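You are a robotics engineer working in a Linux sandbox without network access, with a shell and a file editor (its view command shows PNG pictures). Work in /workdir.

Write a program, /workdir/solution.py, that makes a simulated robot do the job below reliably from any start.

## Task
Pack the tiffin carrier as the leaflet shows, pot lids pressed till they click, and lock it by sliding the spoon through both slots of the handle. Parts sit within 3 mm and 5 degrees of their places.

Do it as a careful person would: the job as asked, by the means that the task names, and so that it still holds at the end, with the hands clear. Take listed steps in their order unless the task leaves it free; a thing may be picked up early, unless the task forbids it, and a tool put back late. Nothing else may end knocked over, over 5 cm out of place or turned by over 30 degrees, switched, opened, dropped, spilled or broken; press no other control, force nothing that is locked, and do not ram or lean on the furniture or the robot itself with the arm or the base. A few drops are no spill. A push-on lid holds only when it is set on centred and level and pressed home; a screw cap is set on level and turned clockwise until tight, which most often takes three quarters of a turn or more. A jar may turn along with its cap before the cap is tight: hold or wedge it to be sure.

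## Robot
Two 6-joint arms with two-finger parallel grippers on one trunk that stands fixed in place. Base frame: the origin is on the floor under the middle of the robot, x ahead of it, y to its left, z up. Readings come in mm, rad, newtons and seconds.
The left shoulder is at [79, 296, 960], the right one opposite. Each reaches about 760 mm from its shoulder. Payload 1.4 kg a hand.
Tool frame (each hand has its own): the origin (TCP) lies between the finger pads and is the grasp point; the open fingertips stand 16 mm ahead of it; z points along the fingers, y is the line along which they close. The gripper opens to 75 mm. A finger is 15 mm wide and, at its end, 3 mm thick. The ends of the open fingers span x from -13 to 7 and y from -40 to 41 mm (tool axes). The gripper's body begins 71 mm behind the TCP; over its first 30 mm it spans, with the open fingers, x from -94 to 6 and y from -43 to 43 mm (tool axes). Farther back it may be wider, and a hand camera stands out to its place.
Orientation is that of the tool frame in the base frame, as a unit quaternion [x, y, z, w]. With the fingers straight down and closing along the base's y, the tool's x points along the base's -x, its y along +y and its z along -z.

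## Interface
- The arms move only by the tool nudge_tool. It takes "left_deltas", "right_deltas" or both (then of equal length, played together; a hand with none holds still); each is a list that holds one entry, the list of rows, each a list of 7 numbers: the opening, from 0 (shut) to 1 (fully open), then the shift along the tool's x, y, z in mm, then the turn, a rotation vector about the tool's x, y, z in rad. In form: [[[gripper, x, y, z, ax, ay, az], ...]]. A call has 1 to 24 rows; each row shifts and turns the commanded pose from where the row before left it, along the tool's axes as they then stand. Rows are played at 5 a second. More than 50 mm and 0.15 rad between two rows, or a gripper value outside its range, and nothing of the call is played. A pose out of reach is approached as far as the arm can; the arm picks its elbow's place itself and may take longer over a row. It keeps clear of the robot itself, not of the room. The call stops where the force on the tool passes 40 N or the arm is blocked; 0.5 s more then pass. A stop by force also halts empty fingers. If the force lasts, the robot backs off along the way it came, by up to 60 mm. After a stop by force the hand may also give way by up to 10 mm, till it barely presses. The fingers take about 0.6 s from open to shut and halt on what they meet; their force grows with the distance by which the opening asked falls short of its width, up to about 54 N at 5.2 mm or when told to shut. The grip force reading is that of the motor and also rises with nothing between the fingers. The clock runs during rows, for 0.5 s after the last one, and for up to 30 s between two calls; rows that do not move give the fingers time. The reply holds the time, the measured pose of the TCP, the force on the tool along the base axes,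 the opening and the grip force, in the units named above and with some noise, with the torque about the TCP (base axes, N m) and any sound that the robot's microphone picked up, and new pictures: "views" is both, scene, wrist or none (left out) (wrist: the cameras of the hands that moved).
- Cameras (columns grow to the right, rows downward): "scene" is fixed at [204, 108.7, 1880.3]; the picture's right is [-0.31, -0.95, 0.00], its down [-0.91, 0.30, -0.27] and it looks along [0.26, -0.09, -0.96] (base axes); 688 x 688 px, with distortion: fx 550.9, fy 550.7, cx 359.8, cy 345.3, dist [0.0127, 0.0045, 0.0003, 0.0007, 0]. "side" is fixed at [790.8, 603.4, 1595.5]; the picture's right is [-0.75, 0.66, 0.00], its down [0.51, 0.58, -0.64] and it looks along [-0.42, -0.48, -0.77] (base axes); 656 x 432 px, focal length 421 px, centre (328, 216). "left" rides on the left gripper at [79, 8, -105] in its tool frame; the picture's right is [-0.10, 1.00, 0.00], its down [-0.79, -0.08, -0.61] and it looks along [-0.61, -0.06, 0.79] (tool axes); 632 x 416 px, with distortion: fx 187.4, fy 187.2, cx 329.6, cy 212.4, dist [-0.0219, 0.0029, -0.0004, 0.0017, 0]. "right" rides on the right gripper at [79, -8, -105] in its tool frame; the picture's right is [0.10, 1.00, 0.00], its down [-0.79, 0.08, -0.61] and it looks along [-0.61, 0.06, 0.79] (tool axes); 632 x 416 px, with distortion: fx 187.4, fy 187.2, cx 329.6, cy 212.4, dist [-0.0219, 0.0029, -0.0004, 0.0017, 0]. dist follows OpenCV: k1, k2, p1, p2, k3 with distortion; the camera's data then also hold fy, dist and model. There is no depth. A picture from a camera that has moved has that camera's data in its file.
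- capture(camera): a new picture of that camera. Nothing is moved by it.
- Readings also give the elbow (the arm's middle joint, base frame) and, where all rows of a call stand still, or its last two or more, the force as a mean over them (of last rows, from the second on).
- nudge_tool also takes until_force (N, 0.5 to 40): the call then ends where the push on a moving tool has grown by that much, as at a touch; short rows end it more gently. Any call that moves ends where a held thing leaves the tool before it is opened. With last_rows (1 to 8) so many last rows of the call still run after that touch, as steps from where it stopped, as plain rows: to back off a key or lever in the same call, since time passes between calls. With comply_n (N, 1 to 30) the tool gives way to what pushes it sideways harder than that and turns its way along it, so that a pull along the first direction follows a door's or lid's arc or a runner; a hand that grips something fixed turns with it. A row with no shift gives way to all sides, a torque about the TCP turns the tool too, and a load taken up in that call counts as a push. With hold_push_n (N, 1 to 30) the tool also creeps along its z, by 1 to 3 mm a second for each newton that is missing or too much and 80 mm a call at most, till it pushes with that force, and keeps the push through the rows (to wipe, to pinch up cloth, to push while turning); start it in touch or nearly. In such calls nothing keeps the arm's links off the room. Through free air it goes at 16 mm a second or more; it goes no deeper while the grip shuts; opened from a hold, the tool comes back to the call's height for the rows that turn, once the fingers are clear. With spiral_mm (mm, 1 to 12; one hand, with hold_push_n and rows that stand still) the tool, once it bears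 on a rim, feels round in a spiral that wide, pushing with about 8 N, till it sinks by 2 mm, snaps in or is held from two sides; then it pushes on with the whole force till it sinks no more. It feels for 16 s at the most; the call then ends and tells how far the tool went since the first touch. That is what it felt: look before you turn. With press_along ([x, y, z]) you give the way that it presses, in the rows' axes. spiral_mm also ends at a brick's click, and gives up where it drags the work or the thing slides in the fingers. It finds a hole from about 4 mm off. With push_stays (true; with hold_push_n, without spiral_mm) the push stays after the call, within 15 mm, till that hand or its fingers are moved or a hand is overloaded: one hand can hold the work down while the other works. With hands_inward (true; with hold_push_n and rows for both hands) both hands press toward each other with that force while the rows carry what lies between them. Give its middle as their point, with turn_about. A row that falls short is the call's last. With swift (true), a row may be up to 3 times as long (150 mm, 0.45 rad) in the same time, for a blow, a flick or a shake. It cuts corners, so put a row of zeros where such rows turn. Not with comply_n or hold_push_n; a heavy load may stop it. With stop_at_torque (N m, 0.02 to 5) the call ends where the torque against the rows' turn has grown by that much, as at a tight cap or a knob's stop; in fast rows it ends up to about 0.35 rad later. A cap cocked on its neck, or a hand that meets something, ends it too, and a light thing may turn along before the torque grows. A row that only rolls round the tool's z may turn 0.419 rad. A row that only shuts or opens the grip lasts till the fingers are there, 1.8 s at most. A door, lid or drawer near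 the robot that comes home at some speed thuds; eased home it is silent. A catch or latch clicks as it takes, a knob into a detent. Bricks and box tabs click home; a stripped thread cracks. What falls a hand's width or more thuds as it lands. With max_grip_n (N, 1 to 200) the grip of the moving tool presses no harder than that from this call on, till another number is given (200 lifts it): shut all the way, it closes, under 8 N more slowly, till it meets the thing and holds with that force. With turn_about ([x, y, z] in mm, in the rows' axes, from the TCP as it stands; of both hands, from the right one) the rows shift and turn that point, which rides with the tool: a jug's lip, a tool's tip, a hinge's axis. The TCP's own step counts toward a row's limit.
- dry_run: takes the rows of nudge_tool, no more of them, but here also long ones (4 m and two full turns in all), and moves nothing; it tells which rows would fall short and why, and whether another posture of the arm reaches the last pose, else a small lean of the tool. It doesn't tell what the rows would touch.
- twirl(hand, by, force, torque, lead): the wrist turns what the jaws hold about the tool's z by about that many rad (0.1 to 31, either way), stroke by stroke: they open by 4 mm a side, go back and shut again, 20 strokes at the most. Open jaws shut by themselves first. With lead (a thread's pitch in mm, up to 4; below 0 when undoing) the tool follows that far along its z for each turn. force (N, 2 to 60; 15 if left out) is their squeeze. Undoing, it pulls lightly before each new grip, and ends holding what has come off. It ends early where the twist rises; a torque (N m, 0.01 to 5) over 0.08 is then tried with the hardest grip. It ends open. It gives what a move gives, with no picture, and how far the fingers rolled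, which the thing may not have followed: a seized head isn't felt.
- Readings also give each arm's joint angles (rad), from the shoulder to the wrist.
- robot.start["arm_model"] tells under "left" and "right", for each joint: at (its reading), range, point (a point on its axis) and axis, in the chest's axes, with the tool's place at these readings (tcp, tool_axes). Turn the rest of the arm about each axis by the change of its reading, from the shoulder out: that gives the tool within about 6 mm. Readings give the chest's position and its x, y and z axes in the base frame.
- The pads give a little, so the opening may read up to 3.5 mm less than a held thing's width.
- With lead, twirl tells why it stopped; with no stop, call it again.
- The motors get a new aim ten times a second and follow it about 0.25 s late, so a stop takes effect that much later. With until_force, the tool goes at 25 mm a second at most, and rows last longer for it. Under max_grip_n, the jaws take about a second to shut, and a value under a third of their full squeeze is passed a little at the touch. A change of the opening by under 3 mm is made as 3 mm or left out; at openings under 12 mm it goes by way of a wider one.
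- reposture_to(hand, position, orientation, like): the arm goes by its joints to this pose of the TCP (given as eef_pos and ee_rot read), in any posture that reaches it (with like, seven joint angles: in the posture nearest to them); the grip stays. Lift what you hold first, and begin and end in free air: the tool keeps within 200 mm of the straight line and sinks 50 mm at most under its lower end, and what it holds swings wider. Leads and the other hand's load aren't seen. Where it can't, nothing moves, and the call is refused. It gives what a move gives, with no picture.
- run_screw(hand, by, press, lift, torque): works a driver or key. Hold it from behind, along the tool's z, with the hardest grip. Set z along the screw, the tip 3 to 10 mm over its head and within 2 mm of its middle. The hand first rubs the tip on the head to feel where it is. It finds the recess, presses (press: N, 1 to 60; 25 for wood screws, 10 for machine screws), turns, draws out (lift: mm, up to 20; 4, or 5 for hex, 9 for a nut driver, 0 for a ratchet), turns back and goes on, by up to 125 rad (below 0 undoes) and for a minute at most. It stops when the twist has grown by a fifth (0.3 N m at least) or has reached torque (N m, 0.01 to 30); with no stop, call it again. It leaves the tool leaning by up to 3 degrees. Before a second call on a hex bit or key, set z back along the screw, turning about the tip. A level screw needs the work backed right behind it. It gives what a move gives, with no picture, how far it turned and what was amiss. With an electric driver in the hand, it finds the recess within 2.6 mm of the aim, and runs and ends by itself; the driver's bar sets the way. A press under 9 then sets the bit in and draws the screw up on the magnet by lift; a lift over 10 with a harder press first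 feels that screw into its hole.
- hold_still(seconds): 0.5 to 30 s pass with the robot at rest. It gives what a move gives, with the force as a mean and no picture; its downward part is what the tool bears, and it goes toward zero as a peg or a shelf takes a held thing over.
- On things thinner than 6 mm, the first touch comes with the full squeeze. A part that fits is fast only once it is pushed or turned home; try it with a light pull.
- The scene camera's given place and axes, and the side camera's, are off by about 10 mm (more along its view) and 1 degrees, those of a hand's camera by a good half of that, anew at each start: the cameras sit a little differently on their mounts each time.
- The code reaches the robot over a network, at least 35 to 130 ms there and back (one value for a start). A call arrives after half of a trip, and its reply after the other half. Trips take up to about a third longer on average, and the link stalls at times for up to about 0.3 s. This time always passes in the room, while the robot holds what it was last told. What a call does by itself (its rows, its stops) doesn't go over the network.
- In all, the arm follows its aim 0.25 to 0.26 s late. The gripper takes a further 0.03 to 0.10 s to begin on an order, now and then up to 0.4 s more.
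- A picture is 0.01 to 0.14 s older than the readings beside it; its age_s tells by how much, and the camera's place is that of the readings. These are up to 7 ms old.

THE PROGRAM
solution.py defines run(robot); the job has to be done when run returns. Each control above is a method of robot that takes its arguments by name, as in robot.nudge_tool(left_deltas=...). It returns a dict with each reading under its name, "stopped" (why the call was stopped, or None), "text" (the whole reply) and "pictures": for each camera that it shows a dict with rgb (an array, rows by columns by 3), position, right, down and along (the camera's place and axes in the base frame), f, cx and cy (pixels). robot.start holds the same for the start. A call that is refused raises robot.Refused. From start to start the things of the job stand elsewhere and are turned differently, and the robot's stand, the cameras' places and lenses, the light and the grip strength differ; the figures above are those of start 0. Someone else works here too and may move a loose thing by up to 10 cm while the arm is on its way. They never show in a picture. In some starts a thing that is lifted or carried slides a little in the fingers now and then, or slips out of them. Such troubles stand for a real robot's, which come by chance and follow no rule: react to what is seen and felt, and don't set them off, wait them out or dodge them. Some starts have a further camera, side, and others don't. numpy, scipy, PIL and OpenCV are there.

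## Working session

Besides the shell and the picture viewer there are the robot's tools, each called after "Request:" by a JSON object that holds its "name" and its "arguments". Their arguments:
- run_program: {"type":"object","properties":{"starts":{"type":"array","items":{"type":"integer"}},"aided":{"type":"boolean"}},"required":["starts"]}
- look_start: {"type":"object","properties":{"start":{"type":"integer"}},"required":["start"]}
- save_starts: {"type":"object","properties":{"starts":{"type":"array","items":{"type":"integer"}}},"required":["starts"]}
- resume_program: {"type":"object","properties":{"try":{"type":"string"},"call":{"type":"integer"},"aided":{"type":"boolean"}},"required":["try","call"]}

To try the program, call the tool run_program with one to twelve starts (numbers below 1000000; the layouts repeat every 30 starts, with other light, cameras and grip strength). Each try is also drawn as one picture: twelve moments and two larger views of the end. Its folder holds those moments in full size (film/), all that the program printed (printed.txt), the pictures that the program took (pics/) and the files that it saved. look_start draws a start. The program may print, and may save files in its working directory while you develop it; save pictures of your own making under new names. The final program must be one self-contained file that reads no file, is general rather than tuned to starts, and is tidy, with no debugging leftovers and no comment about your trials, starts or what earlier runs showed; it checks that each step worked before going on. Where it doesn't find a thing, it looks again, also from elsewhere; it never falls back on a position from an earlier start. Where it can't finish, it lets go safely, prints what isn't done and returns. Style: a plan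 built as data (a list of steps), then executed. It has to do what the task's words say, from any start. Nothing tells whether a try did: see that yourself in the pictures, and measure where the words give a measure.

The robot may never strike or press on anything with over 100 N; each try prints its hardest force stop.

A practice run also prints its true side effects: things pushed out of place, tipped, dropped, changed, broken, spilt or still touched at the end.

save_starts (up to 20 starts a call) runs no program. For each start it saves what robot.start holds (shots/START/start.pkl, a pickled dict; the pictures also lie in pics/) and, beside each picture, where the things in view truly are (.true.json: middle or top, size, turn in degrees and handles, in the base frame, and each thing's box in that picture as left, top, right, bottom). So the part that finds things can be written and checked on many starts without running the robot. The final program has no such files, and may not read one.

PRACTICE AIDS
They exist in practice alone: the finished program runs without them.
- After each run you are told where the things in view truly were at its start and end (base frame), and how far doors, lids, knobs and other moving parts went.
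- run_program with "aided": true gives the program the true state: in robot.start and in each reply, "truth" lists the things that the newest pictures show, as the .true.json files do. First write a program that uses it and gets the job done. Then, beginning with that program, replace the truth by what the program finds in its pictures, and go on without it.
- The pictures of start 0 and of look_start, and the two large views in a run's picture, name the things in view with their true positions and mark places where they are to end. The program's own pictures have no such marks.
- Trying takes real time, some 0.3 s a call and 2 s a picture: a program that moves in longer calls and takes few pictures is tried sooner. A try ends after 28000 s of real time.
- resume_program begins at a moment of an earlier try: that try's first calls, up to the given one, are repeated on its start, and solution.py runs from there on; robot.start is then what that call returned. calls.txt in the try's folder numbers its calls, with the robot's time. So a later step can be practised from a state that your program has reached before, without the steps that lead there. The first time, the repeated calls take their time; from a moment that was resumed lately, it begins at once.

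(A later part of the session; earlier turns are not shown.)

View /workdir/v/m0.png

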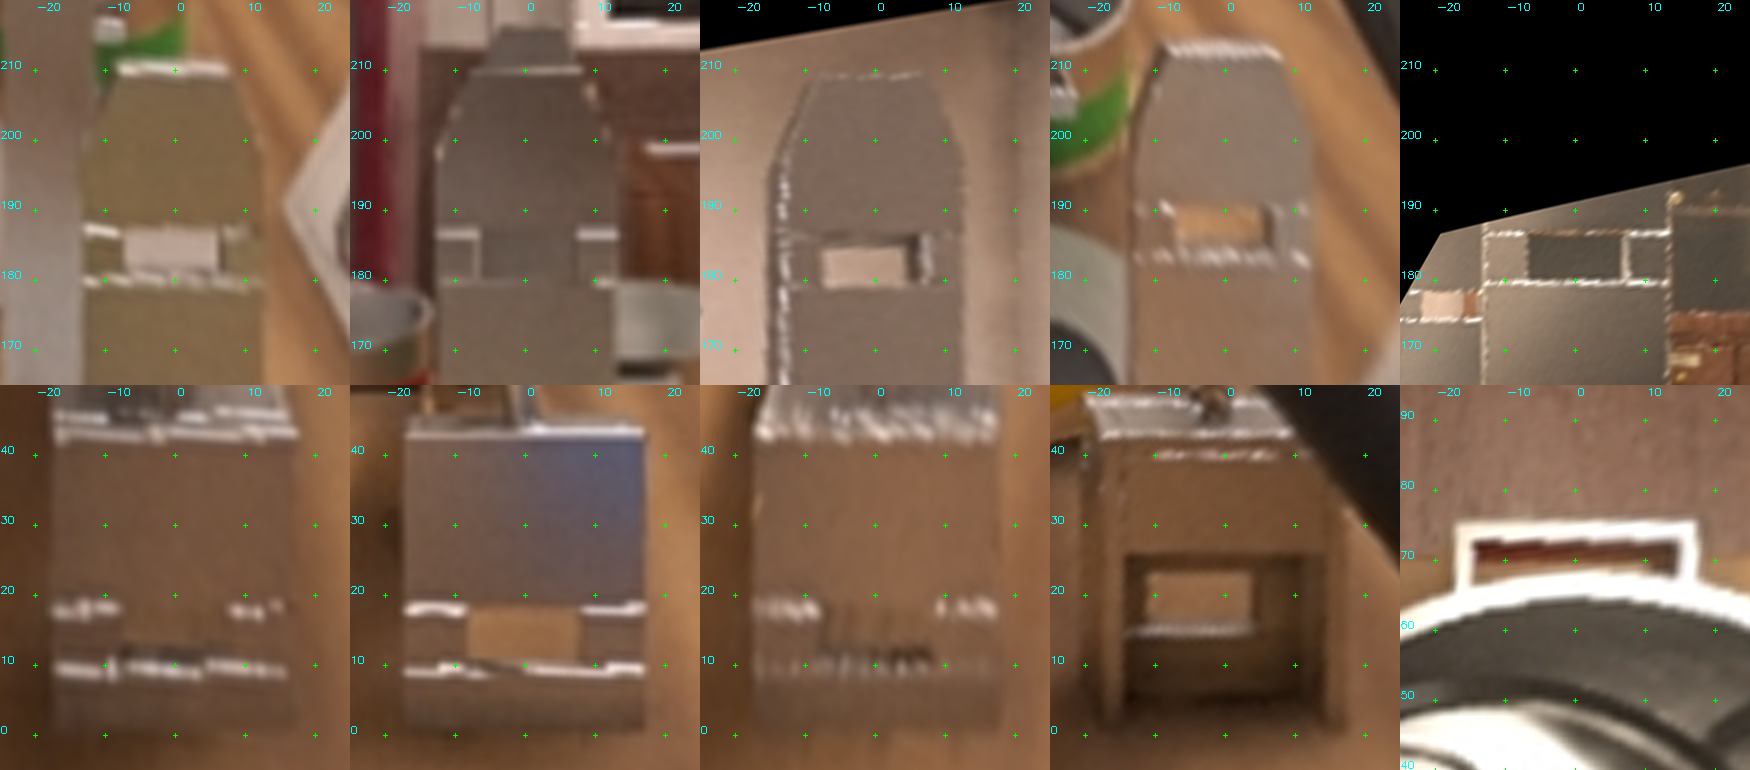

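```bash
cd /workdir && ls -la && cat kin.py explib.py geo.py
```

```text
total 124
drwxr-xr-x  7 agent agent  4096 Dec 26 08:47 .
drwxr-xr-x 22 root  root   4096 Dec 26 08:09 ..
-rw-r--r--  1 agent agent  5307 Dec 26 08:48 cams.pkl
-rw-r--r--  1 agent agent   267 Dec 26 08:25 crop.py
-rw-r--r--  1 agent agent  4524 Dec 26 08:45 dev.py
-rw-r--r--  1 agent agent  1250 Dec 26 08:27 e1.py
-rw-r--r--  1 agent agent  1987 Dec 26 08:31 e2.py
-rw-r--r--  1 agent agent   730 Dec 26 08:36 e3.py
-rw-r--r--  1 agent agent   771 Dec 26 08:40 e4.py
-rw-r--r--  1 agent agent  2627 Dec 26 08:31 explib.py
-rw-r--r--  1 agent agent  2066 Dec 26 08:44 fit0.py
-rw-r--r--  1 agent agent 10043 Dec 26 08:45 geo.py
-rw-r--r--  1 agent agent  1527 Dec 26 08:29 kin.py
-rw-r--r--  1 agent agent  1388 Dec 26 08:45 m1.py
-rw-r--r--  1 agent agent   461 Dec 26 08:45 m2.py
-rw-r--r--  1 agent agent  7024 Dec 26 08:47 m3.py
-rw-r--r--  1 agent agent   801 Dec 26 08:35 mont.py
-rw-r--r--  1 agent agent  1948 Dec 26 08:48 params.json
drwxr-xr-x  2 agent agent  4096 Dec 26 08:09 pics
drwxr-xr-x  7 agent agent  4096 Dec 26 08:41 runs
drwxr-xr-x 32 agent agent  4096 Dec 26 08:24 shots
-rw-r--r--  1 agent agent  4925 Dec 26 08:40 solution.py
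drwxr-xr-x  3 agent agent  4096 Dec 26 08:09 start0
drwxr-xr-x  2 agent agent  4096 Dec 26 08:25 v
import numpy as np
from scipy.spatial.transform import Rotation as Rot
def skew(a): return np.array([[0,-a[2],a[1]],[a[2],0,-a[0]],[-a[1],a[0],0.]])
def rotv(v):
    t=np.linalg.norm(v)
    if t<1e-12: return np.eye(3)
    K=skew(np.asarray(v)/t); return np.eye(3)+np.sin(t)*K+(1-np.cos(t))*K@K
class Kin:
    def __init__(s,m,chest):
        idx=[i for i in range(7) if np.linalg.norm(m['axis'][i])>0.5]
        s.idx=idx
        s.at=np.array(m['at'])[idx]; s.rng=np.array(m['range'])[idx]
        s.pt=np.array(m['point'])[idx]+chest; s.ax=np.array(m['axis'])[idx]; s.ax/=np.linalg.norm(s.ax,axis=1)[:,None]
        s.tcp=np.array(m['tcp'])+chest; s.R=Rot.from_matrix(np.array(m['tool_axes']).T).as_matrix()
    def fk(s,q):
        R=np.eye(3);t=np.zeros(3);P=[];A=[]
        for i in range(6):
            P.append(R@s.pt[i]+t);A.append(R@s.ax[i])
            Q=rotv(s.ax[i]*(q[i]-s.at[i]))
            t=t+R@(s.pt[i]-Q@s.pt[i]);R=R@Q
        return R@s.tcp+t,R@s.R,np.array(P),np.array(A)
    def ik(s,p,R,q=None):
        q=s.at.copy() if q is None else np.array(q,float)
        for it in range(60):
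            pp,RR,P,A=s.fk(q)
            e=np.r_[(p-pp)/200,Rot.from_matrix(R@RR.T).as_rotvec()]
            if np.linalg.norm(e)<1e-4: break
            J=np.r_[np.cross(A,pp-P).T/200,A.T]
            d=np.linalg.solve(J.T@J+1e-3*np.eye(6),J.T@e)
            q=q+d*min(1,0.4/np.abs(d).max())
        ok=np.linalg.norm(e)<2e-3
        m=np.minimum(q-s.rng[:,0],s.rng[:,1]-q)
        return q,(m.min() if ok else -9),m
import pickle
DOWN=np.diag([-1.,1.,-1.])
def ori(yaw=0,pitch=0,roll=0):
    # degrees. yaw about base z; pitch>0: fingers point forward at yaw 0
    return Rot.from_euler('z',yaw,degrees=True).as_matrix()@Rot.from_euler('y',-pitch,degrees=True).as_matrix()@Rot.from_euler('x',roll,degrees=True).as_matrix()@DOWN
class X:
    def __init__(s,robot):
        s.r=robot; s.last=robot.start; s.log=[]; s.cmd={}; s.g={}; s.K={}; s.q={}
        for h in('left','right'):
            s.K[h]=Kin(robot.start['arm_model'][h],np.array([0,0,960.]))
            s.cmd[h]=s.pose(h); s.g[h]=1.0; s.q[h]=s.K[h].at.copy()
        s.log.append(('start',None,robot.start,dict(s.cmd),dict(s.q)))
    def pose(s,h):
        return np.array(s.last[h+'_eef_pos'],float),Rot.from_quat(s.last[h+'_ee_rot']).as_matrix()
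    def sync(s,h):
        s.cmd[h]=s.pose(h); s.q[h]=s.K[h].ik(*s.cmd[h],s.q[h])[0]
    def rows(s,h,p,R,g,step=40,rs=0.13):
        p0,R0=s.cmd[h]; p=np.array(p,float)
        rv=Rot.from_matrix(R0.T@R).as_rotvec()
        n=int(max(1,np.ceil(np.linalg.norm(p-p0)/step),np.ceil(np.linalg.norm(rv)/rs)))
        rows=[];Rc=R0;q=s.q[h]
        for i in range(n):
            rows.append([g,*(Rc.T@(p-p0)/n),*(rv/n)]); Rc=Rc@Rot.from_rotvec(rv/n).as_matrix()
            q,m,_=s.K[h].ik(p0+(p-p0)*(i+1)/n,Rc,q)
            if m<0.01: return None,None
        return [[float(v) for v in r] for r in rows],q
    def go(s,h,p=None,R=None,g=None,views=None,tag='',step=40,still=0,**kw):
        if g is not None: s.g[h]=g
        if p is None: p=s.cmd[h][0]
        if R is None: R=s.cmd[h][1]
        rows,q=s.rows(h,p,R,s.g[h],step)
        if rows is None: print('UNREACHABLE',tag,h,p); return
        rows=rows+[[s.g[h],0,0,0,0,0,0]]*still
        while rows:
            a={h+'_deltas':[rows[:24]]}; rows=rows[24:]
            if views and not rows: a['views']=views
            s.last=s.r.nudge_tool(**a,**kw)
        s.cmd[h]=(np.array(p,float),R); s.q[h]=q
        pm,Rm=s.pose(h)
        print(len(s.log),tag,h,'t',s.last['time_s'],'cmd',np.round(p,1),'err',np.round(pm-p,1),'rot',np.round(np.degrees(Rot.from_matrix(Rm@R.T).as_rotvec()),1),'F',s.last[h+'_wrist_force'],'gap',s.last[h+'_finger_gap'],s.last[h+'_finger_force'],s.last['stopped'] or '',[v for k,v in s.last.items() if 'reach' in k or 'sound' in k or 'hear' in k] or '')
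        s.log.append((tag,h,s.last,dict(s.cmd),dict(s.q)))
        if s.last['stopped']: s.sync(h)
        return s.last
    def cap(s,c,tag=''):
        r=s.r.capture(camera=c); s.log.append((tag,None,r,dict(s.cmd),dict(s.q))); return r
    def save(s): pickle.dump(s.log,open('log.pkl','wb'))
import cv2
import numpy as np
from scipy.spatial.transform import Rotation

# ---------------------------------------------------------------- geometry

X, Y, Z = np.eye(3)


def skew(a):
    return np.array([[0, -a[2], a[1]], [a[2], 0, -a[0]], [-a[1], a[0], 0.0]])


def rotation(vector):
    """The rotation matrix of a rotation vector."""
    angle = np.linalg.norm(vector)
    if angle < 1e-12:
        return np.eye(3)
    k = skew(np.asarray(vector, float) / angle)
    return np.eye(3) + np.sin(angle) * k + (1 - np.cos(angle)) * k @ k


def rotation_vector(matrix):
    return Rotation.from_matrix(matrix).as_rotvec()


def pose(place=(0, 0, 0), axes=None):
    result = np.eye(4)
    result[:3, 3] = place
    if axes is not None:
        result[:3, :3] = axes
    return result


def turn(axis, degrees):
    return pose(axes=rotation(axis * np.radians(degrees)))


def shift(x=0.0, y=0.0, z=0.0):
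    return pose((x, y, z))


def inverse(frame):
    return pose(-frame[:3, :3].T @ frame[:3, 3], frame[:3, :3].T)


def carry(frame, points):
    """Points given in a frame, expressed in that frame's parent."""
    return np.asarray(points, float) @ frame[:3, :3].T + frame[:3, 3]


def from_vector(six):
    return pose(six[:3], rotation(six[3:]))


def to_vector(frame):
    return np.r_[frame[:3, 3], rotation_vector(frame[:3, :3])]


def unit(vectors):
    vectors = np.asarray(vectors, float)
    return vectors / np.maximum(np.linalg.norm(vectors, axis=-1, keepdims=True), 1e-12)


def yaw_of(frame):
    return np.degrees(np.arctan2(frame[1, 0] - frame[0, 1], frame[0, 0] + frame[1, 1]))


def tilt_of(frame):
    return np.degrees(np.arccos(np.clip(frame[2, 2], -1, 1)))


def adjoint(frame):
    """Maps a small motion in the frame's own axes to a twist about the world's origin."""
    result = np.zeros((6, 6))
    result[:3, :3] = result[3:, 3:] = frame[:3, :3]
    result[:3, 3:] = skew(frame[:3, 3]) @ frame[:3, :3]
    return result


# ---------------------------------------------------------------- shapes

class Shape:
    """The edges of a thing that show in pictures, and the solids that it fills."""

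    SPACING = 3.0

    def __init__(self):
        self.points = np.zeros((0, 3))
        self.spans = np.zeros((0, 3))
        self.rods = []
        self.balls = []
        self.solids = []

    def path(self, corners, closed=False, spacing=None):
        corners = np.asarray(corners, float)
        if closed:
            corners = np.r_[corners, corners[:1]]
        for a, b in zip(corners[:-1], corners[1:]):
            count = max(1, round(np.linalg.norm(b - a) / (spacing or self.SPACING)))
            self.points = np.r_[self.points, a + np.outer((np.arange(count) + 0.5) / count, b - a)]
            self.spans = np.r_[self.spans, np.tile((b - a) / count, (count, 1))]

    def circle(self, radius, frame, stretch=1.0, arc=(0, 360)):
        sweep = np.radians(arc[1] - arc[0])
        count = max(16, round(sweep * radius / self.SPACING))
        angle = np.radians(arc[0]) + (np.arange(count) + 0.5) * sweep / count
        cos, sin, scale = np.cos(angle), np.sin(angle), [radius * stretch, radius, 0]
        self.points = np.r_[self.points, carry(frame, np.c_[cos, sin, cos] * scale)]
        self.spans = np.r_[self.spans, np.c_[-sin, cos, cos] * scale * sweep / count @ frame[:3, :3].T]

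    def rectangle(self, frame, half_x, half_y, spacing=None):
        corners = np.array([[-1, -1, 0], [1, -1, 0], [1, 1, 0], [-1, 1, 0]]) * [half_x, half_y, 0]
        self.path(carry(frame, corners), closed=True, spacing=spacing)

    def rod(self, a, b, radius):
        self.rods.append((np.array(a, float), np.array(b, float), radius))

    def box(self, frame, half):
        self.solids.append((frame, False, np.array(half, float), 0.0))

    def tube(self, frame, inner, outer, half_height, rounding=0.0):
        self.solids.append((frame, True, np.array([inner, outer, half_height], float), rounding))

    def outline(self, eye):
        """Edge points and the stretch of edge that each stands for, as seen from a place."""
        points, spans = [self.points], [self.spans]
        for a, b, radius in self.rods:
            axis = unit(b - a)
            out = eye - a - axis * ((eye - a) @ axis)
            if np.linalg.norm(out) < 1.05 * radius:
                continue
            cos = radius / np.linalg.norm(out)
            count = max(1, round(np.linalg.norm(b - a) / self.SPACING))
            middle = a + np.outer((np.arange(count) + 0.5) / count, b - a)
            for sin in np.sqrt(1 - cos ** 2) * np.array([-1, 1]):
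                points.append(middle + radius * (cos * unit(out) + sin * np.cross(axis, unit(out))))
                spans.append(np.tile((b - a) / count, (count, 1)))
        for centre, radii in self.balls:
            out = (eye - centre) / radii
            cos = min(0.9, 1 / np.linalg.norm(out))
            u = unit(np.cross(out, [0.31, 0.83, 0.02]))
            v = np.cross(unit(out), u)
            angle = np.arange(36)[:, None] * np.pi / 18
            sin = np.sqrt(1 - cos ** 2)
            points.append(centre + radii * (cos * unit(out) + sin * (np.cos(angle) * u + np.sin(angle) * v)))
            spans.append(radii * sin * np.pi / 18 * (np.cos(angle) * v - np.sin(angle) * u))
        return np.concatenate(points), np.concatenate(spans)


def hidden_by(solids, eye, points):
    """Which of the points lie behind one of the solids (all in one frame), seen from the eye."""
    hidden = np.zeros(len(points), bool)
    sight = points - eye
    length = np.linalg.norm(sight, axis=1)
    for frame, is_tube, size, rounding in solids:
        to_solid = frame[:3, 3] - eye
        reach = np.linalg.norm(size[1:] if is_tube else size) + rounding
        along = sight @ to_solid / length
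        near = np.flatnonzero((to_solid @ to_solid - along ** 2 < reach ** 2) & (along < length + reach) & ~hidden)
        if not len(near):
            continue
        start, way = -to_solid @ frame[:3, :3], sight[near] @ frame[:3, :3]
        way = np.where(np.abs(way) < 1e-9, 1e-9, way)
        half = np.maximum(size + 0.68 * rounding - 0.25, 0.05)
        ends = (np.stack([-half, half])[:, None] - start) / way
        enter, leave = ends.min(0), ends.max(0)
        if is_tube:
            def crossing(radius):
                a, b = (way[:, :2] ** 2).sum(1), way[:, :2] @ start[:2]
                root = np.sqrt(np.maximum(b * b - a * (start[:2] @ start[:2] - radius ** 2), 0))
                return (-b - root) / a, (-b + root) / a
            first, last = crossing(half[1])
            enter = np.maximum(np.maximum(enter[:, 2], first), 0)
            leave = np.minimum(np.minimum(leave[:, 2], last), 1)
            first, last = crossing(size[0] + 0.25 if size[0] > 0 else 0)
            hidden[near] = (enter < leave) & ~((enter >= first) & (leave <= last))
        else:
            hidden[near] = np.maximum(enter.max(1), 0) < np.minimum(leave.min(1), 1)
    return hidden


# ---------------------------------------------------------------- pictures

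class Picture:
    """One camera's picture, its lens, and the place at which the robot reads it."""

    def __init__(self, data):
        self.rgb = np.asarray(data["rgb"])[..., :3]
        self.height, self.width = self.rgb.shape[:2]
        self.focal = np.array([data["f"], data.get("fy", data["f"])], float)
        self.centre = np.array([data["cx"], data["cy"]], float) - 0.5
        self.dist = np.array(data.get("dist", np.zeros(5)), float)
        u, _, v = np.linalg.svd(np.array([data["right"], data["down"], data["along"]], float).T)
        self.read_pose = pose(data["position"], u @ v)
        self.tone = cv2.GaussianBlur(np.sqrt((self.rgb.astype(np.float32) + 12) * 160), (0, 0), 0.6)

    def project(self, points):
        """Pixels of points given in the camera's axes."""
        depth = np.maximum(points[..., 2], 1e-3)
        x, y = points[..., 0] / depth, points[..., 1] / depth
        k1, k2, p1, p2, k3 = self.dist
        r = np.minimum(x * x + y * y, 6.0)
        scale = 1 + r * (k1 + r * (k2 + r * k3))
        return np.stack([x * scale + 2 * p1 * x * y + p2 * (r + 2 * x * x),
                         y * scale + 2 * p2 * x * y + p1 * (r + 2 * y * y)], -1) * self.focal + self.centre

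    def shows(self, points, margin=3):
        pixels = self.project(points)
        return ((points[..., 2] > 15) & (pixels.min(-1) > margin)
                & (pixels[..., 0] < self.width - 1 - margin) & (pixels[..., 1] < self.height - 1 - margin))

    def sample(self, image, pixels):
        flat = pixels.reshape(-1, 2).astype(np.float32)
        padded = np.resize(flat, (-(-len(flat) // 256), 256, 2))
        values = cv2.remap(image, padded, None, cv2.INTER_LINEAR, borderMode=cv2.BORDER_REPLICATE)
        return values.reshape((-1,) + image.shape[2:])[:len(flat)].reshape(pixels.shape[:-1] + image.shape[2:])

    def edges_across(self, pixels, normals, reach):
        """Offsets of the edges that cross each normal within reach, and how clear each is (0 to 1)."""
        steps = np.arange(-reach - 1.0, reach + 1.01, 0.5)
        along = normals[:, ::-1] * [1, -1]
        grid = (pixels[:, None, None] + steps[None, :, None, None] * normals[:, None, None]
                + np.array([-1.7, 0, 1.7])[None, None, :, None] * along[:, None, None])
        tone = self.sample(self.tone, grid)
        slope = tone[:, 2:] - tone[:, :-2]
        mean = (slope[:, :, 0] + slope[:, :, 1] + slope[:, :, 2]) / 3
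        change = slope[:, :, 0] - slope[:, :, 2]
        size = np.sqrt(np.einsum("nsc,nsc->ns", mean, mean))
        clear = np.maximum(size - 0.4 * np.sqrt(np.einsum("nsc,nsc->ns", change, change)), 0)[:, 1:-1]
        before, at, after = size[:, :-2], size[:, 1:-1], size[:, 2:]
        peak = (at > before) & (at >= after)
        offsets = steps[2:-2] + peak * 0.25 * (after - before) / np.maximum(2 * at - before - after, 1e-6)
        return offsets, peak * clear ** 2 / (clear ** 2 + 5.0 ** 2) * (0.5 + 0.5 * clear / (clear + 15))
```

```bash
cd /workdir && cat dev.py m3.py params.json && cat e4.py && ls runs runs/*
```

```text
from geo import *
import pickle
np.set_printoptions(precision=2,suppress=True,linewidth=170)
def world_solids(items):
    return [(T@f,k,s,r) for sh,T in items for f,k,s,r in sh.solids]
def gmask(pic):
    # crude gripper mask
    m=np.zeros((pic.height,pic.width),np.uint8)
    g=cv2.GaussianBlur(pic.rgb,(0,0),1).astype(int)
    dark=(g.max(2)<95)&(g.max(2)-g.min(2)<22)
    P=np.array([[255,170],[425,170],[570,330],[570,416],[140,416],[140,290]],np.int32); cv2.fillPoly(m,[P],1)
    m=(m&dark).astype(np.uint8); m[275:,180:500]=1
    return cv2.dilate(cv2.morphologyEx(m,cv2.MORPH_OPEN,np.ones((3,3))),np.ones((7,7)))>0
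def visible(pic,C,items,mask=None):
    S=world_solids(items); out=[]
    for sh,T in items:
        P,D=sh.outline(carry(inverse(T),C[:3,3])); P=carry(T,P); D=D@T[:3,:3].T
        c=carry(inverse(C),P); ok=pic.shows(c)
        if mask is not None:
            uv=np.round(pic.project(c)).astype(int); ok&=~mask[np.clip(uv[:,1],0,pic.height-1),np.clip(uv[:,0],0,pic.width-1)]
        ok[ok]=~hidden_by(S,C[:3,3],P[ok]); out.append((P[ok],D[ok],ok))
    return out
def lin(pic,C,P,D):
    Ci=inverse(C); c=carry(Ci,P); uv=pic.project(c); t=(pic.project(c+0.01*D@C[:3,:3])-uv)*100
    ln=np.linalg.norm(t,axis=1); n=unit(t[:,::-1]*[1,-1]); nf=n*pic.focal
    a=np.c_[nf/c[:,2:],-(nf*c[:,:2]).sum(1)/c[:,2]**2]@C[:3,:3].T
    return uv,n,np.c_[a,np.cross(P,a)],np.minimum(ln/3,1)
def soft(off,w,sig):
    k=w*np.exp(-0.5*(off/sig)**2); s=k.sum(1); return (k*off).sum(1)/np.maximum(s,1e-9),s/(s+0.15)*np.minimum(s,1)
def fitcam(pic,C,items,mask=None,coarse=True,sigs=(4,4,3,3,2,2,1.5,1.5,1,1,.7,.7,.7),prior=(15,.07)):
    C0=C.copy(); V=visible(pic,C,items,mask); P=np.concatenate([v[0] for v in V]); D=np.concatenate([v[1] for v in V])
    if coarse:
        uv,n,J,w=lin(pic,C,P,D); R=34; off,st=pic.edges_across(uv,n,R); J=-J@adjoint(C)
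        from scipy.ndimage import gaussian_filter1d,maximum_filter1d
        g=np.random.default_rng(0); mu=np.zeros((1,6)); sd=np.array([7,7,7,.04,.04,.04])
        for sg,N in((3,6000),(2.2,3000),(1.5,3000),(1.2,2000),(1,2000)):
            sc=gaussian_filter1d(maximum_filter1d(st,3,axis=1),sg*2,axis=1); sc-=sc.mean(1,keepdims=True); sc*=w[:,None]
            d=mu[g.integers(len(mu),size=N)]+g.normal(size=(N,6))*sd
            k=slice(None,None,max(1,len(J)//700))
            ix=np.clip(np.round((d@J[k].T+R)*2).astype(int),0,sc.shape[1]-1)
            s=sc[k][np.arange(ix.shape[1]),ix].sum(1); mu=d[np.argsort(-s)[:20]]; sd=sd*0.45
        C=C@from_vector(mu[0])
    for i,sg in enumerate(sigs):
        if i in(0,6): V=visible(pic,C,items,mask); P=np.concatenate([v[0] for v in V]); D=np.concatenate([v[1] for v in V])
        uv,n,J,w=lin(pic,C,P,D); off,st=pic.edges_across(uv,n,int(2.5*sg+1)); J=-J@adjoint(C); d=np.zeros(6)
        L=np.diag(np.repeat(1/np.array(prior)**2,3)); e=to_vector(inverse(C0)@C)
        for _ in range(4):
            r,k=soft(off-(J@d)[:,None],st,sg); k=k*w*0.2
            d=d+np.linalg.solve(J.T@(J*k[:,None])+L,J.T@(k*r)-L@(e+d))
        C=C@from_vector(d)
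    return C,k.sum()/(w.sum()*0.2),np.sqrt((k*r*r).sum()/k.sum())
def draw(pic,C,items,s=3,box=None,mask=None):
    x0,y0,x1,y1=box or (0,0,pic.width,pic.height)
    im=cv2.resize(np.ascontiguousarray(pic.rgb[y0:y1,x0:x1]),None,fx=s,fy=s,interpolation=cv2.INTER_CUBIC)
    for P,D,_ in visible(pic,C,items,mask):
        for u in (pic.project(carry(inverse(C),P))-[x0,y0]+.5)*s-.5:
            cv2.circle(im,(int(u[0]*16),int(u[1]*16)),12 if s<5 else 20,(0,255,0),-1,cv2.LINE_AA,4)
    return im
def save(im,n='v/m0.png'): cv2.imwrite(n,im[...,::-1])
def grid(ims,cols):
    h=max(i.shape[0] for i in ims);w=max(i.shape[1] for i in ims); M=np.zeros((h*-(-len(ims)//cols),w*cols,3),np.uint8)
    for k,i in enumerate(ims): M[k//cols*h:k//cols*h+i.shape[0],k%cols*w:k%cols*w+i.shape[1]]=i
    return M
def ortho(pic,C,O,U,V,ru,rv,s=6):
    u,v=np.meshgrid(np.arange(ru[0],ru[1],1/s),np.arange(rv[1],rv[0],-1/s))
    P=np.array(O,float)+u[...,None]*U+v[...,None]*V
    im=cv2.remap(pic.rgb,pic.project(carry(inverse(C),P)).astype(np.float32),None,cv2.INTER_CUBIC)
    st=10 if s>=3 else 50
    for a in range(-(-ru[0]//st)*st,ru[1],st):
        x=int(round((a-ru[0])*s)); cv2.putText(im,str(a),(x+2,10),0,.35,(0,255,255))
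        for b in range(-(-rv[0]//st)*st,rv[1],st):
            y=int(round((rv[1]-b)*s)); cv2.drawMarker(im,(x,y),(0,255,0),cv2.MARKER_CROSS,4)
            if a==-(-ru[0]//st)*st: cv2.putText(im,str(b),(0,y-2),0,.35,(0,255,255))
    return im
from dev import *
import json,os
P0=dict(tinR=66,tinr=63,tinH=56,band0=10,band1=28,bandR=66.3,lugx=18,lugy=76,lugw=2,lugtop=52,lugbot=44,
 potR=20,potr=18.5,potH=35,chut=30,capR=23,capH=9,lidR=66,lidH=6,knobR=12,knobH=25,
 frR=67,frH=8,frr=63.5,sy=69,sw=12,st=1.5,sH=205,sHt=193,swt=7,slot0=178,slot1=184,slotw=7,
 frx=125,fry=0,fra=0,ldx=0,ldy=0,yx=-35,yy=190,capx=30,hx=17.5,hy0=64,hy1=75,hH=38,gz=71,gR=8,gL=40,
 tx=-125,ty0=-435,ty1=435,lfx=240,lfy=-6,lfw=210,lfh=297,lft=25,lfz=0,divL=60,divT=1.2,divH=36,rollR=10.2,ladR=19,
 m0=71,m1=220,m2=-427,m3=-278,n0=-90,n1=60,n2=-432,n3=-348,mz=0.5,spz=18,spw=5,bowlz=19,bowla=25,bowlb=17,bowly=-88)
if os.path.exists('params.json'): P0.update(json.load(open('params.json')))
class A:
    def __init__(s,d): s.__dict__.update(d)
def build(d):
    p=A(d); M={}
    s=M['tin']=Shape(); s.circle(p.tinR,shift(z=p.tinH)); s.circle(p.tinr,shift(z=p.tinH)); s.tube(shift(z=29.5),63,66,26.5); s.tube(shift(z=2),0,62,2)
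    s.circle(p.bandR,shift(z=p.band0)); s.circle(p.bandR,shift(z=p.band1))
    for k in(1,-1):
        s.path(np.array([[-p.lugx,64.5,p.lugtop],[-p.lugx,p.lugy,p.lugtop],[p.lugx,p.lugy,p.lugtop],[p.lugx,64.5,p.lugtop]])*[1,k,1],spacing=2.1)
        s.path(np.array([[-p.lugx+p.lugw,65,p.lugtop],[-p.lugx+p.lugw,p.lugy-p.lugw,p.lugtop],[p.lugx-p.lugw,p.lugy-p.lugw,p.lugtop],[p.lugx-p.lugw,65,p.lugtop]])*[1,k,1],spacing=2.1)
        s.path(np.array([[-p.lugx,64.5,p.lugbot],[-p.lugx,p.lugy,p.lugbot],[p.lugx,p.lugy,p.lugbot],[p.lugx,64.5,p.lugbot]])*[1,k,1],spacing=2.1)
        s.box(shift(0,k*(p.lugy-1),(p.lugtop+p.lugbot)/2),[p.lugx,1,(p.lugtop-p.lugbot)/2])
        for j in(1,-1): s.box(shift(j*(p.lugx-1),k*70,(p.lugtop+p.lugbot)/2),[1,6,(p.lugtop-p.lugbot)/2])
    s=M['pot']=Shape(); s.circle(p.potR,shift(z=p.potH)); s.circle(p.potr,shift(z=p.potH)); s.tube(shift(z=17.5),18.5,20,17.5); s.tube(shift(z=14),0,20,14); s.circle(p.potr,shift(z=p.chut))
    s=M['cap']=Shape(); s.circle(p.capR,shift(z=p.capH)); s.circle(p.capR,shift(z=0.3)); s.tube(shift(z=p.capH/2),0,p.capR,p.capH/2)
    s=M['lad']=Shape(); s.balls.append((np.array([0,0,17.7]),np.array([p.ladR,p.ladR,17.7]))); s.tube(shift(z=17.7),0,0,0,18)
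    s=M['roll']=Shape(); s.rod([0,-28,10],[0,28,10],p.rollR); s.box(shift(z=10),[7,33,7])
    s=M['lid']=Shape(); s.circle(p.lidR,shift(z=p.lidH)); s.circle(p.knobR,shift(z=p.knobH)); s.tube(shift(z=3),0,66,3); s.tube(shift(z=20),0,12,5)
    s=M['div']=Shape()
    for a in(45,-45): s.rectangle(shift(z=p.divH)@turn(Z,a),p.divL,p.divT); s.box(shift(z=18)@turn(Z,a),[60,1.2,18])
    s=M['frame']=Shape(); s.circle(p.frR,shift(z=p.frH)); s.circle(p.frr,shift(z=p.frH)); s.tube(shift(z=2),0,p.frR,2)
    for k in(1,-1):
        for y in(p.sy-p.st,p.sy+p.st):
            s.path(np.array([[-p.sw,y,10],[-p.sw,y,p.sHt],[-p.swt,y,p.sH],[p.swt,y,p.sH],[p.sw,y,p.sHt],[p.sw,y,10]])*[1,k,1])
            s.rectangle(shift(0,k*y,(p.slot0+p.slot1)/2)@turn(X,90),p.slotw,(p.slot1-p.slot0)/2)
        s.box(shift(0,k*p.sy,p.sHt/2),[p.sw,p.st,p.sHt/2]); s.box(shift(0,k*p.sy,p.sH/2),[p.swt,p.st,p.sH/2])
    s=M['handle']=Shape(); s.rod([0,-p.gL,p.gz],[0,p.gL,p.gz],p.gR); s.tube(shift(z=p.gz)@turn(X,90),0,p.gR,p.gL)
    for k in(1,-1):
        s.circle(p.gR,shift(0,k*p.gL,p.gz)@turn(X,90))
        F=shift(0,k*(p.hy0+p.hy1)/2,0); h=(p.hy1-p.hy0)/2
        s.rectangle(F@shift(z=p.hH),p.hx,h); s.box(F@shift(z=p.hH/2),[p.hx,h,p.hH/2])
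        for a in(1,-1):
            for b in(1,-1): s.path(carry(F,[[a*p.hx,b*h,1],[a*p.hx,b*h,p.hH]]))
    s=M['spoon']=Shape(); s.path([[p.spw,-60,p.spz],[p.spw,103,p.spz],[0,113,p.spz],[-p.spw,103,p.spz],[-p.spw,-60,p.spz]]); s.circle(p.bowla,shift(0,p.bowly,p.bowlz)@turn(Z,0),stretch=p.bowlb/p.bowla)
    s=M['table']=Shape(); s.path([[380,p.ty0,0],[p.tx,p.ty0,0],[p.tx,p.ty1,0],[380,p.ty1,0]],spacing=8)
    s.path([[p.m0,p.m2,p.mz],[p.m1,p.m2,p.mz],[p.m1,p.m3,p.mz],[p.m0,p.m3,p.mz]],True,5); s.path([[p.n0,p.n2,p.mz],[p.n1,p.n2,p.mz],[p.n1,p.n3,p.mz],[p.n0,p.n3,p.mz]],True,5)
    s=M['leaf']=Shape(); F=shift(p.lfx,p.lfy,p.lfz)@turn(Y,p.lft-90)@shift(x=p.lfh/2); s.rectangle(F,p.lfh/2,p.lfw,6); s.box(F@shift(z=-1),[p.lfh/2,p.lfw,1])
    return M
NM={'red tin':'tin','green tin':'tin','chutney pot':'pot','orange laddoo':'lad','white coconut laddoo':'lad','pitha roll':'roll','cross divider':'div','carrier lid':'lid','carrier handle':'handle','locking spoon':'spoon'}
def scene(d,truth):
    M=build(d); H=[t for t in truth if t['name']=='carrier handle'][0]['centre']; O=shift(H[0],H[1],759)
    it=[(M[NM[t['name']]],shift(*t['centre'][:2],759)) for t in truth if t['tilt']==0]
    it+=[(M['frame'],O@shift(d['frx'],d['fry'])@turn(Z,d['fra'])),(M['tin'],O@shift(d['yx'],d['yy'])),(M['table'],O),(M['leaf'],O)]+[(M['cap'],O@shift(d['capx'],y)) for y in(-165,-235,-305)]
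    return it
L=pickle.load(open('runs/005_start2/log.pkl','rb')); TR=L[0][2]['truth']
VI=[(i,c) for i in list(range(0,27))+[33] for c in L[i][2]['pictures'] if c!='side']
PICS={k:Picture(L[k[0]][2]['pictures'][k[1]]) for k in VI}
MASK={k:(gmask(PICS[k]) if k[1]!='scene' else None) for k in VI}
CAM=pickle.load(open('cams.pkl','rb')) if os.path.exists('cams.pkl') else {}
def bundle(free,sigs):
    for sg in sigs:
        it=scene(P0,TR); alt=[]
        for k in free: d=dict(P0); d[k]+=1e-3; alt.append(scene(d,TR))
        N=len(free); Hs=np.eye(N)*0.05; gs=np.zeros(N); back=[]
        for key in VI:
            pic,C=PICS[key],CAM[key]; V=visible(pic,C,it,MASK[key]); P=np.concatenate([v[0] for v in V]); D=np.concatenate([v[1] for v in V])
            uv,n,J,w=lin(pic,C,P,D); Js=np.zeros((len(P),N)); cache={}
            for j,a in enumerate(alt):
                Q=[]
                for (sh,T),(sh0,T0),v in zip(a,it,V):
                    q=sh.outline(carry(inverse(T),C[:3,3]))[0] if len(v[0]) else None
                    Q.append(carry(T,q[v[2]]) if q is not None and len(q)==len(v[2]) else v[0])
                dq=(np.concatenate(Q)-P)*1e3; dq[np.abs(dq).max(1)>30]=0; Js[:,j]=(dq*J[:,:3]).sum(1)
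            Jc=-J@adjoint(C); off,st=pic.edges_across(uv,n,int(2.5*sg+1)); r,k=soft(off,st,sg); k=k*w
            Hc=Jc.T@(Jc*k[:,None])+np.diag([.01]*3+[200]*3); B=Jc.T@(Js*k[:,None]); gc=Jc.T@(k*r); Hi=np.linalg.inv(Hc)
            Hs+=Js.T@(Js*k[:,None])-B.T@Hi@B; gs+=Js.T@(k*r)-B.T@Hi@gc; back.append((key,Hi,B,gc))
        ds=np.linalg.solve(Hs,gs)*1.4
        for key,Hi,B,gc in back: CAM[key]=CAM[key]@from_vector(Hi@(gc*1.4-B@ds))
        for k,v in zip(free,ds): P0[k]+=float(v)
    print(' '.join(f'{k}={P0[k]:.2f}' for k in free))
def store(): json.dump(P0,open('params.json','w')); pickle.dump(CAM,open('cams.pkl','wb'))
def refit(coarse):
    it=scene(P0,TR)
    for k in VI:
        C,q,e=fitcam(PICS[k],PICS[k].read_pose,it,MASK[k])
        if k in CAM:
            C2,q2,e2=fitcam(PICS[k],CAM[k],it,MASK[k],False,(2,1.5,1,1,.7,.7))
            if q2>q: C,q,e=C2,q2,e2
        CAM[k]=C; d=to_vector(inverse(PICS[k].read_pose)@C)
        print(k,d[:3].round(1),np.degrees(d[3:]).round(1),round(q,2),round(e,2))
{"tinR": 66, "tinr": 62.67235144524976, "tinH": 56, "band0": 12.104457165372548, "band1": 33.48880611475397, "bandR": 65.73591795453585, "lugx": 17.528432949787845, "lugy": 75.84671986956928, "lugw": 2.9879949916852913, "lugtop": 49.81896014399997, "lugbot": 49.824012384700566, "potR": 20, "potr": 18.157321139700855, "potH": 35, "chut": 29.421949994333318, "capR": 22.751885134239206, "capH": 11.41974263082102, "lidR": 66, "lidH": 8.131397602361531, "knobR": 14.183588480476176, "knobH": 23.672034460550123, "frR": 64.38394086254118, "frH": 6.314746990194026, "frr": 64.36873221850463, "sy": 67.64768478282028, "sw": 12.917176355086179, "st": 1.1180207713606873, "sH": 209.775862635825, "sHt": 199.4677027080278, "swt": 8.620010131999077, "slot0": 183.86145334932286, "slot1":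 186.62771348022116, "slotw": 6.832032035872644, "frx": 124.18828094477688, "fry": -1.319068051930071, "fra": 0.7355355919500498, "ldx": 0, "ldy": 0, "yx": -34.79627276597871, "yy": 185.4104377135284, "capx": 29.970044006962617, "hx": 17.488973487533176, "hy0": 70.99597804374172, "hy1": 74.90738787053279, "hH": 42.7196483351566, "gz": 70.24344274428911, "gR": 8.509275624822413, "gL": 37.864601859275176, "tx": -124.24707650447091, "ty0": -434.4046618802868, "ty1": 433.83939798166296, "lfx": 239.14500502681156, "lfy": -5.692479442620535, "lfw": 210.5309941571077, "lfh": 301.18149675352254, "lft": 30.18612903031253, "lfz": 4.85936402301438, "divL": 59.992414383097305, "divT": 1.4336420884427823, "divH": 35.72226681162883, "rollR": 10.605832298940747, "ladR": 19.046346130085926, "m0": 70.06995038681066, "m1": 219.43157190057528, "m2": -426.7605283985658, "m3": -277.1469000407325, "n0": -90.19047947746357, "n1": 59.89578584261938, "n2": -432.7854397839039, "n3": -347.6179011239372, "mz": 0.5, "spz": 18.21118752506265, "spw": 5.165992617666021, "bowlz": 19.878771534205125, "bowla": 25.64900586505184, "bowlb": 17.165164687624426, "bowly": -87.77978999921015}def run(robot):
    x=X(robot); W='wrist'
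    x.go('left',[300,300,1000],ori(0))
    x.go('right',[400,-121,1000],ori(0,30))
    x.go('right',[500,-121,1000],ori(0,30),g=0.4,views=W)
    x.go('right',[500,-121,945],ori(0,30),views=W)
    x.go('right',g=0,views=W)
    x.go('right',[500,-121,965],views=W,step=5,still=3)
    x.go('right',[520,-180,965],ori(35,30),views='both',step=10)
    x.go('right',[520,-180,945],step=5)
    x.go('right',g=0.4,views=W)
    x.go('right',[500,-190,1020],ori(35,30))
    x.go('right',[350,-300,950],ori(0,0),g=1,views='both')
    for g in (0.8,0.6,0.4,0.2,0):
        x.go('right',g=g,views=W,still=2)
    x.go('left',[350,300,900],ori(0),views=W)
    for g in (0.8,0.6,0.4,0.2,0):
        x.go('left',g=g,views=W,still=2)
    x.save()
runs:
003_start3
004_start0
005_start2
006_start2
007_start2

runs/003_start3:
pics

runs/004_start0:
calls.txt
film
film.png
log.pkl
pics
printed.txt
solution.py

runs/005_start2:
calls.txt
film
film.png
log.pkl
pics
printed.txt
solution.py

runs/006_start2:
calls.txt
film
film.png
log.pkl
pics
printed.txt
solution.py

runs/007_start2:
calls.txt
film
film.png
log.pkl
pics
printed.txt
solution.py
```

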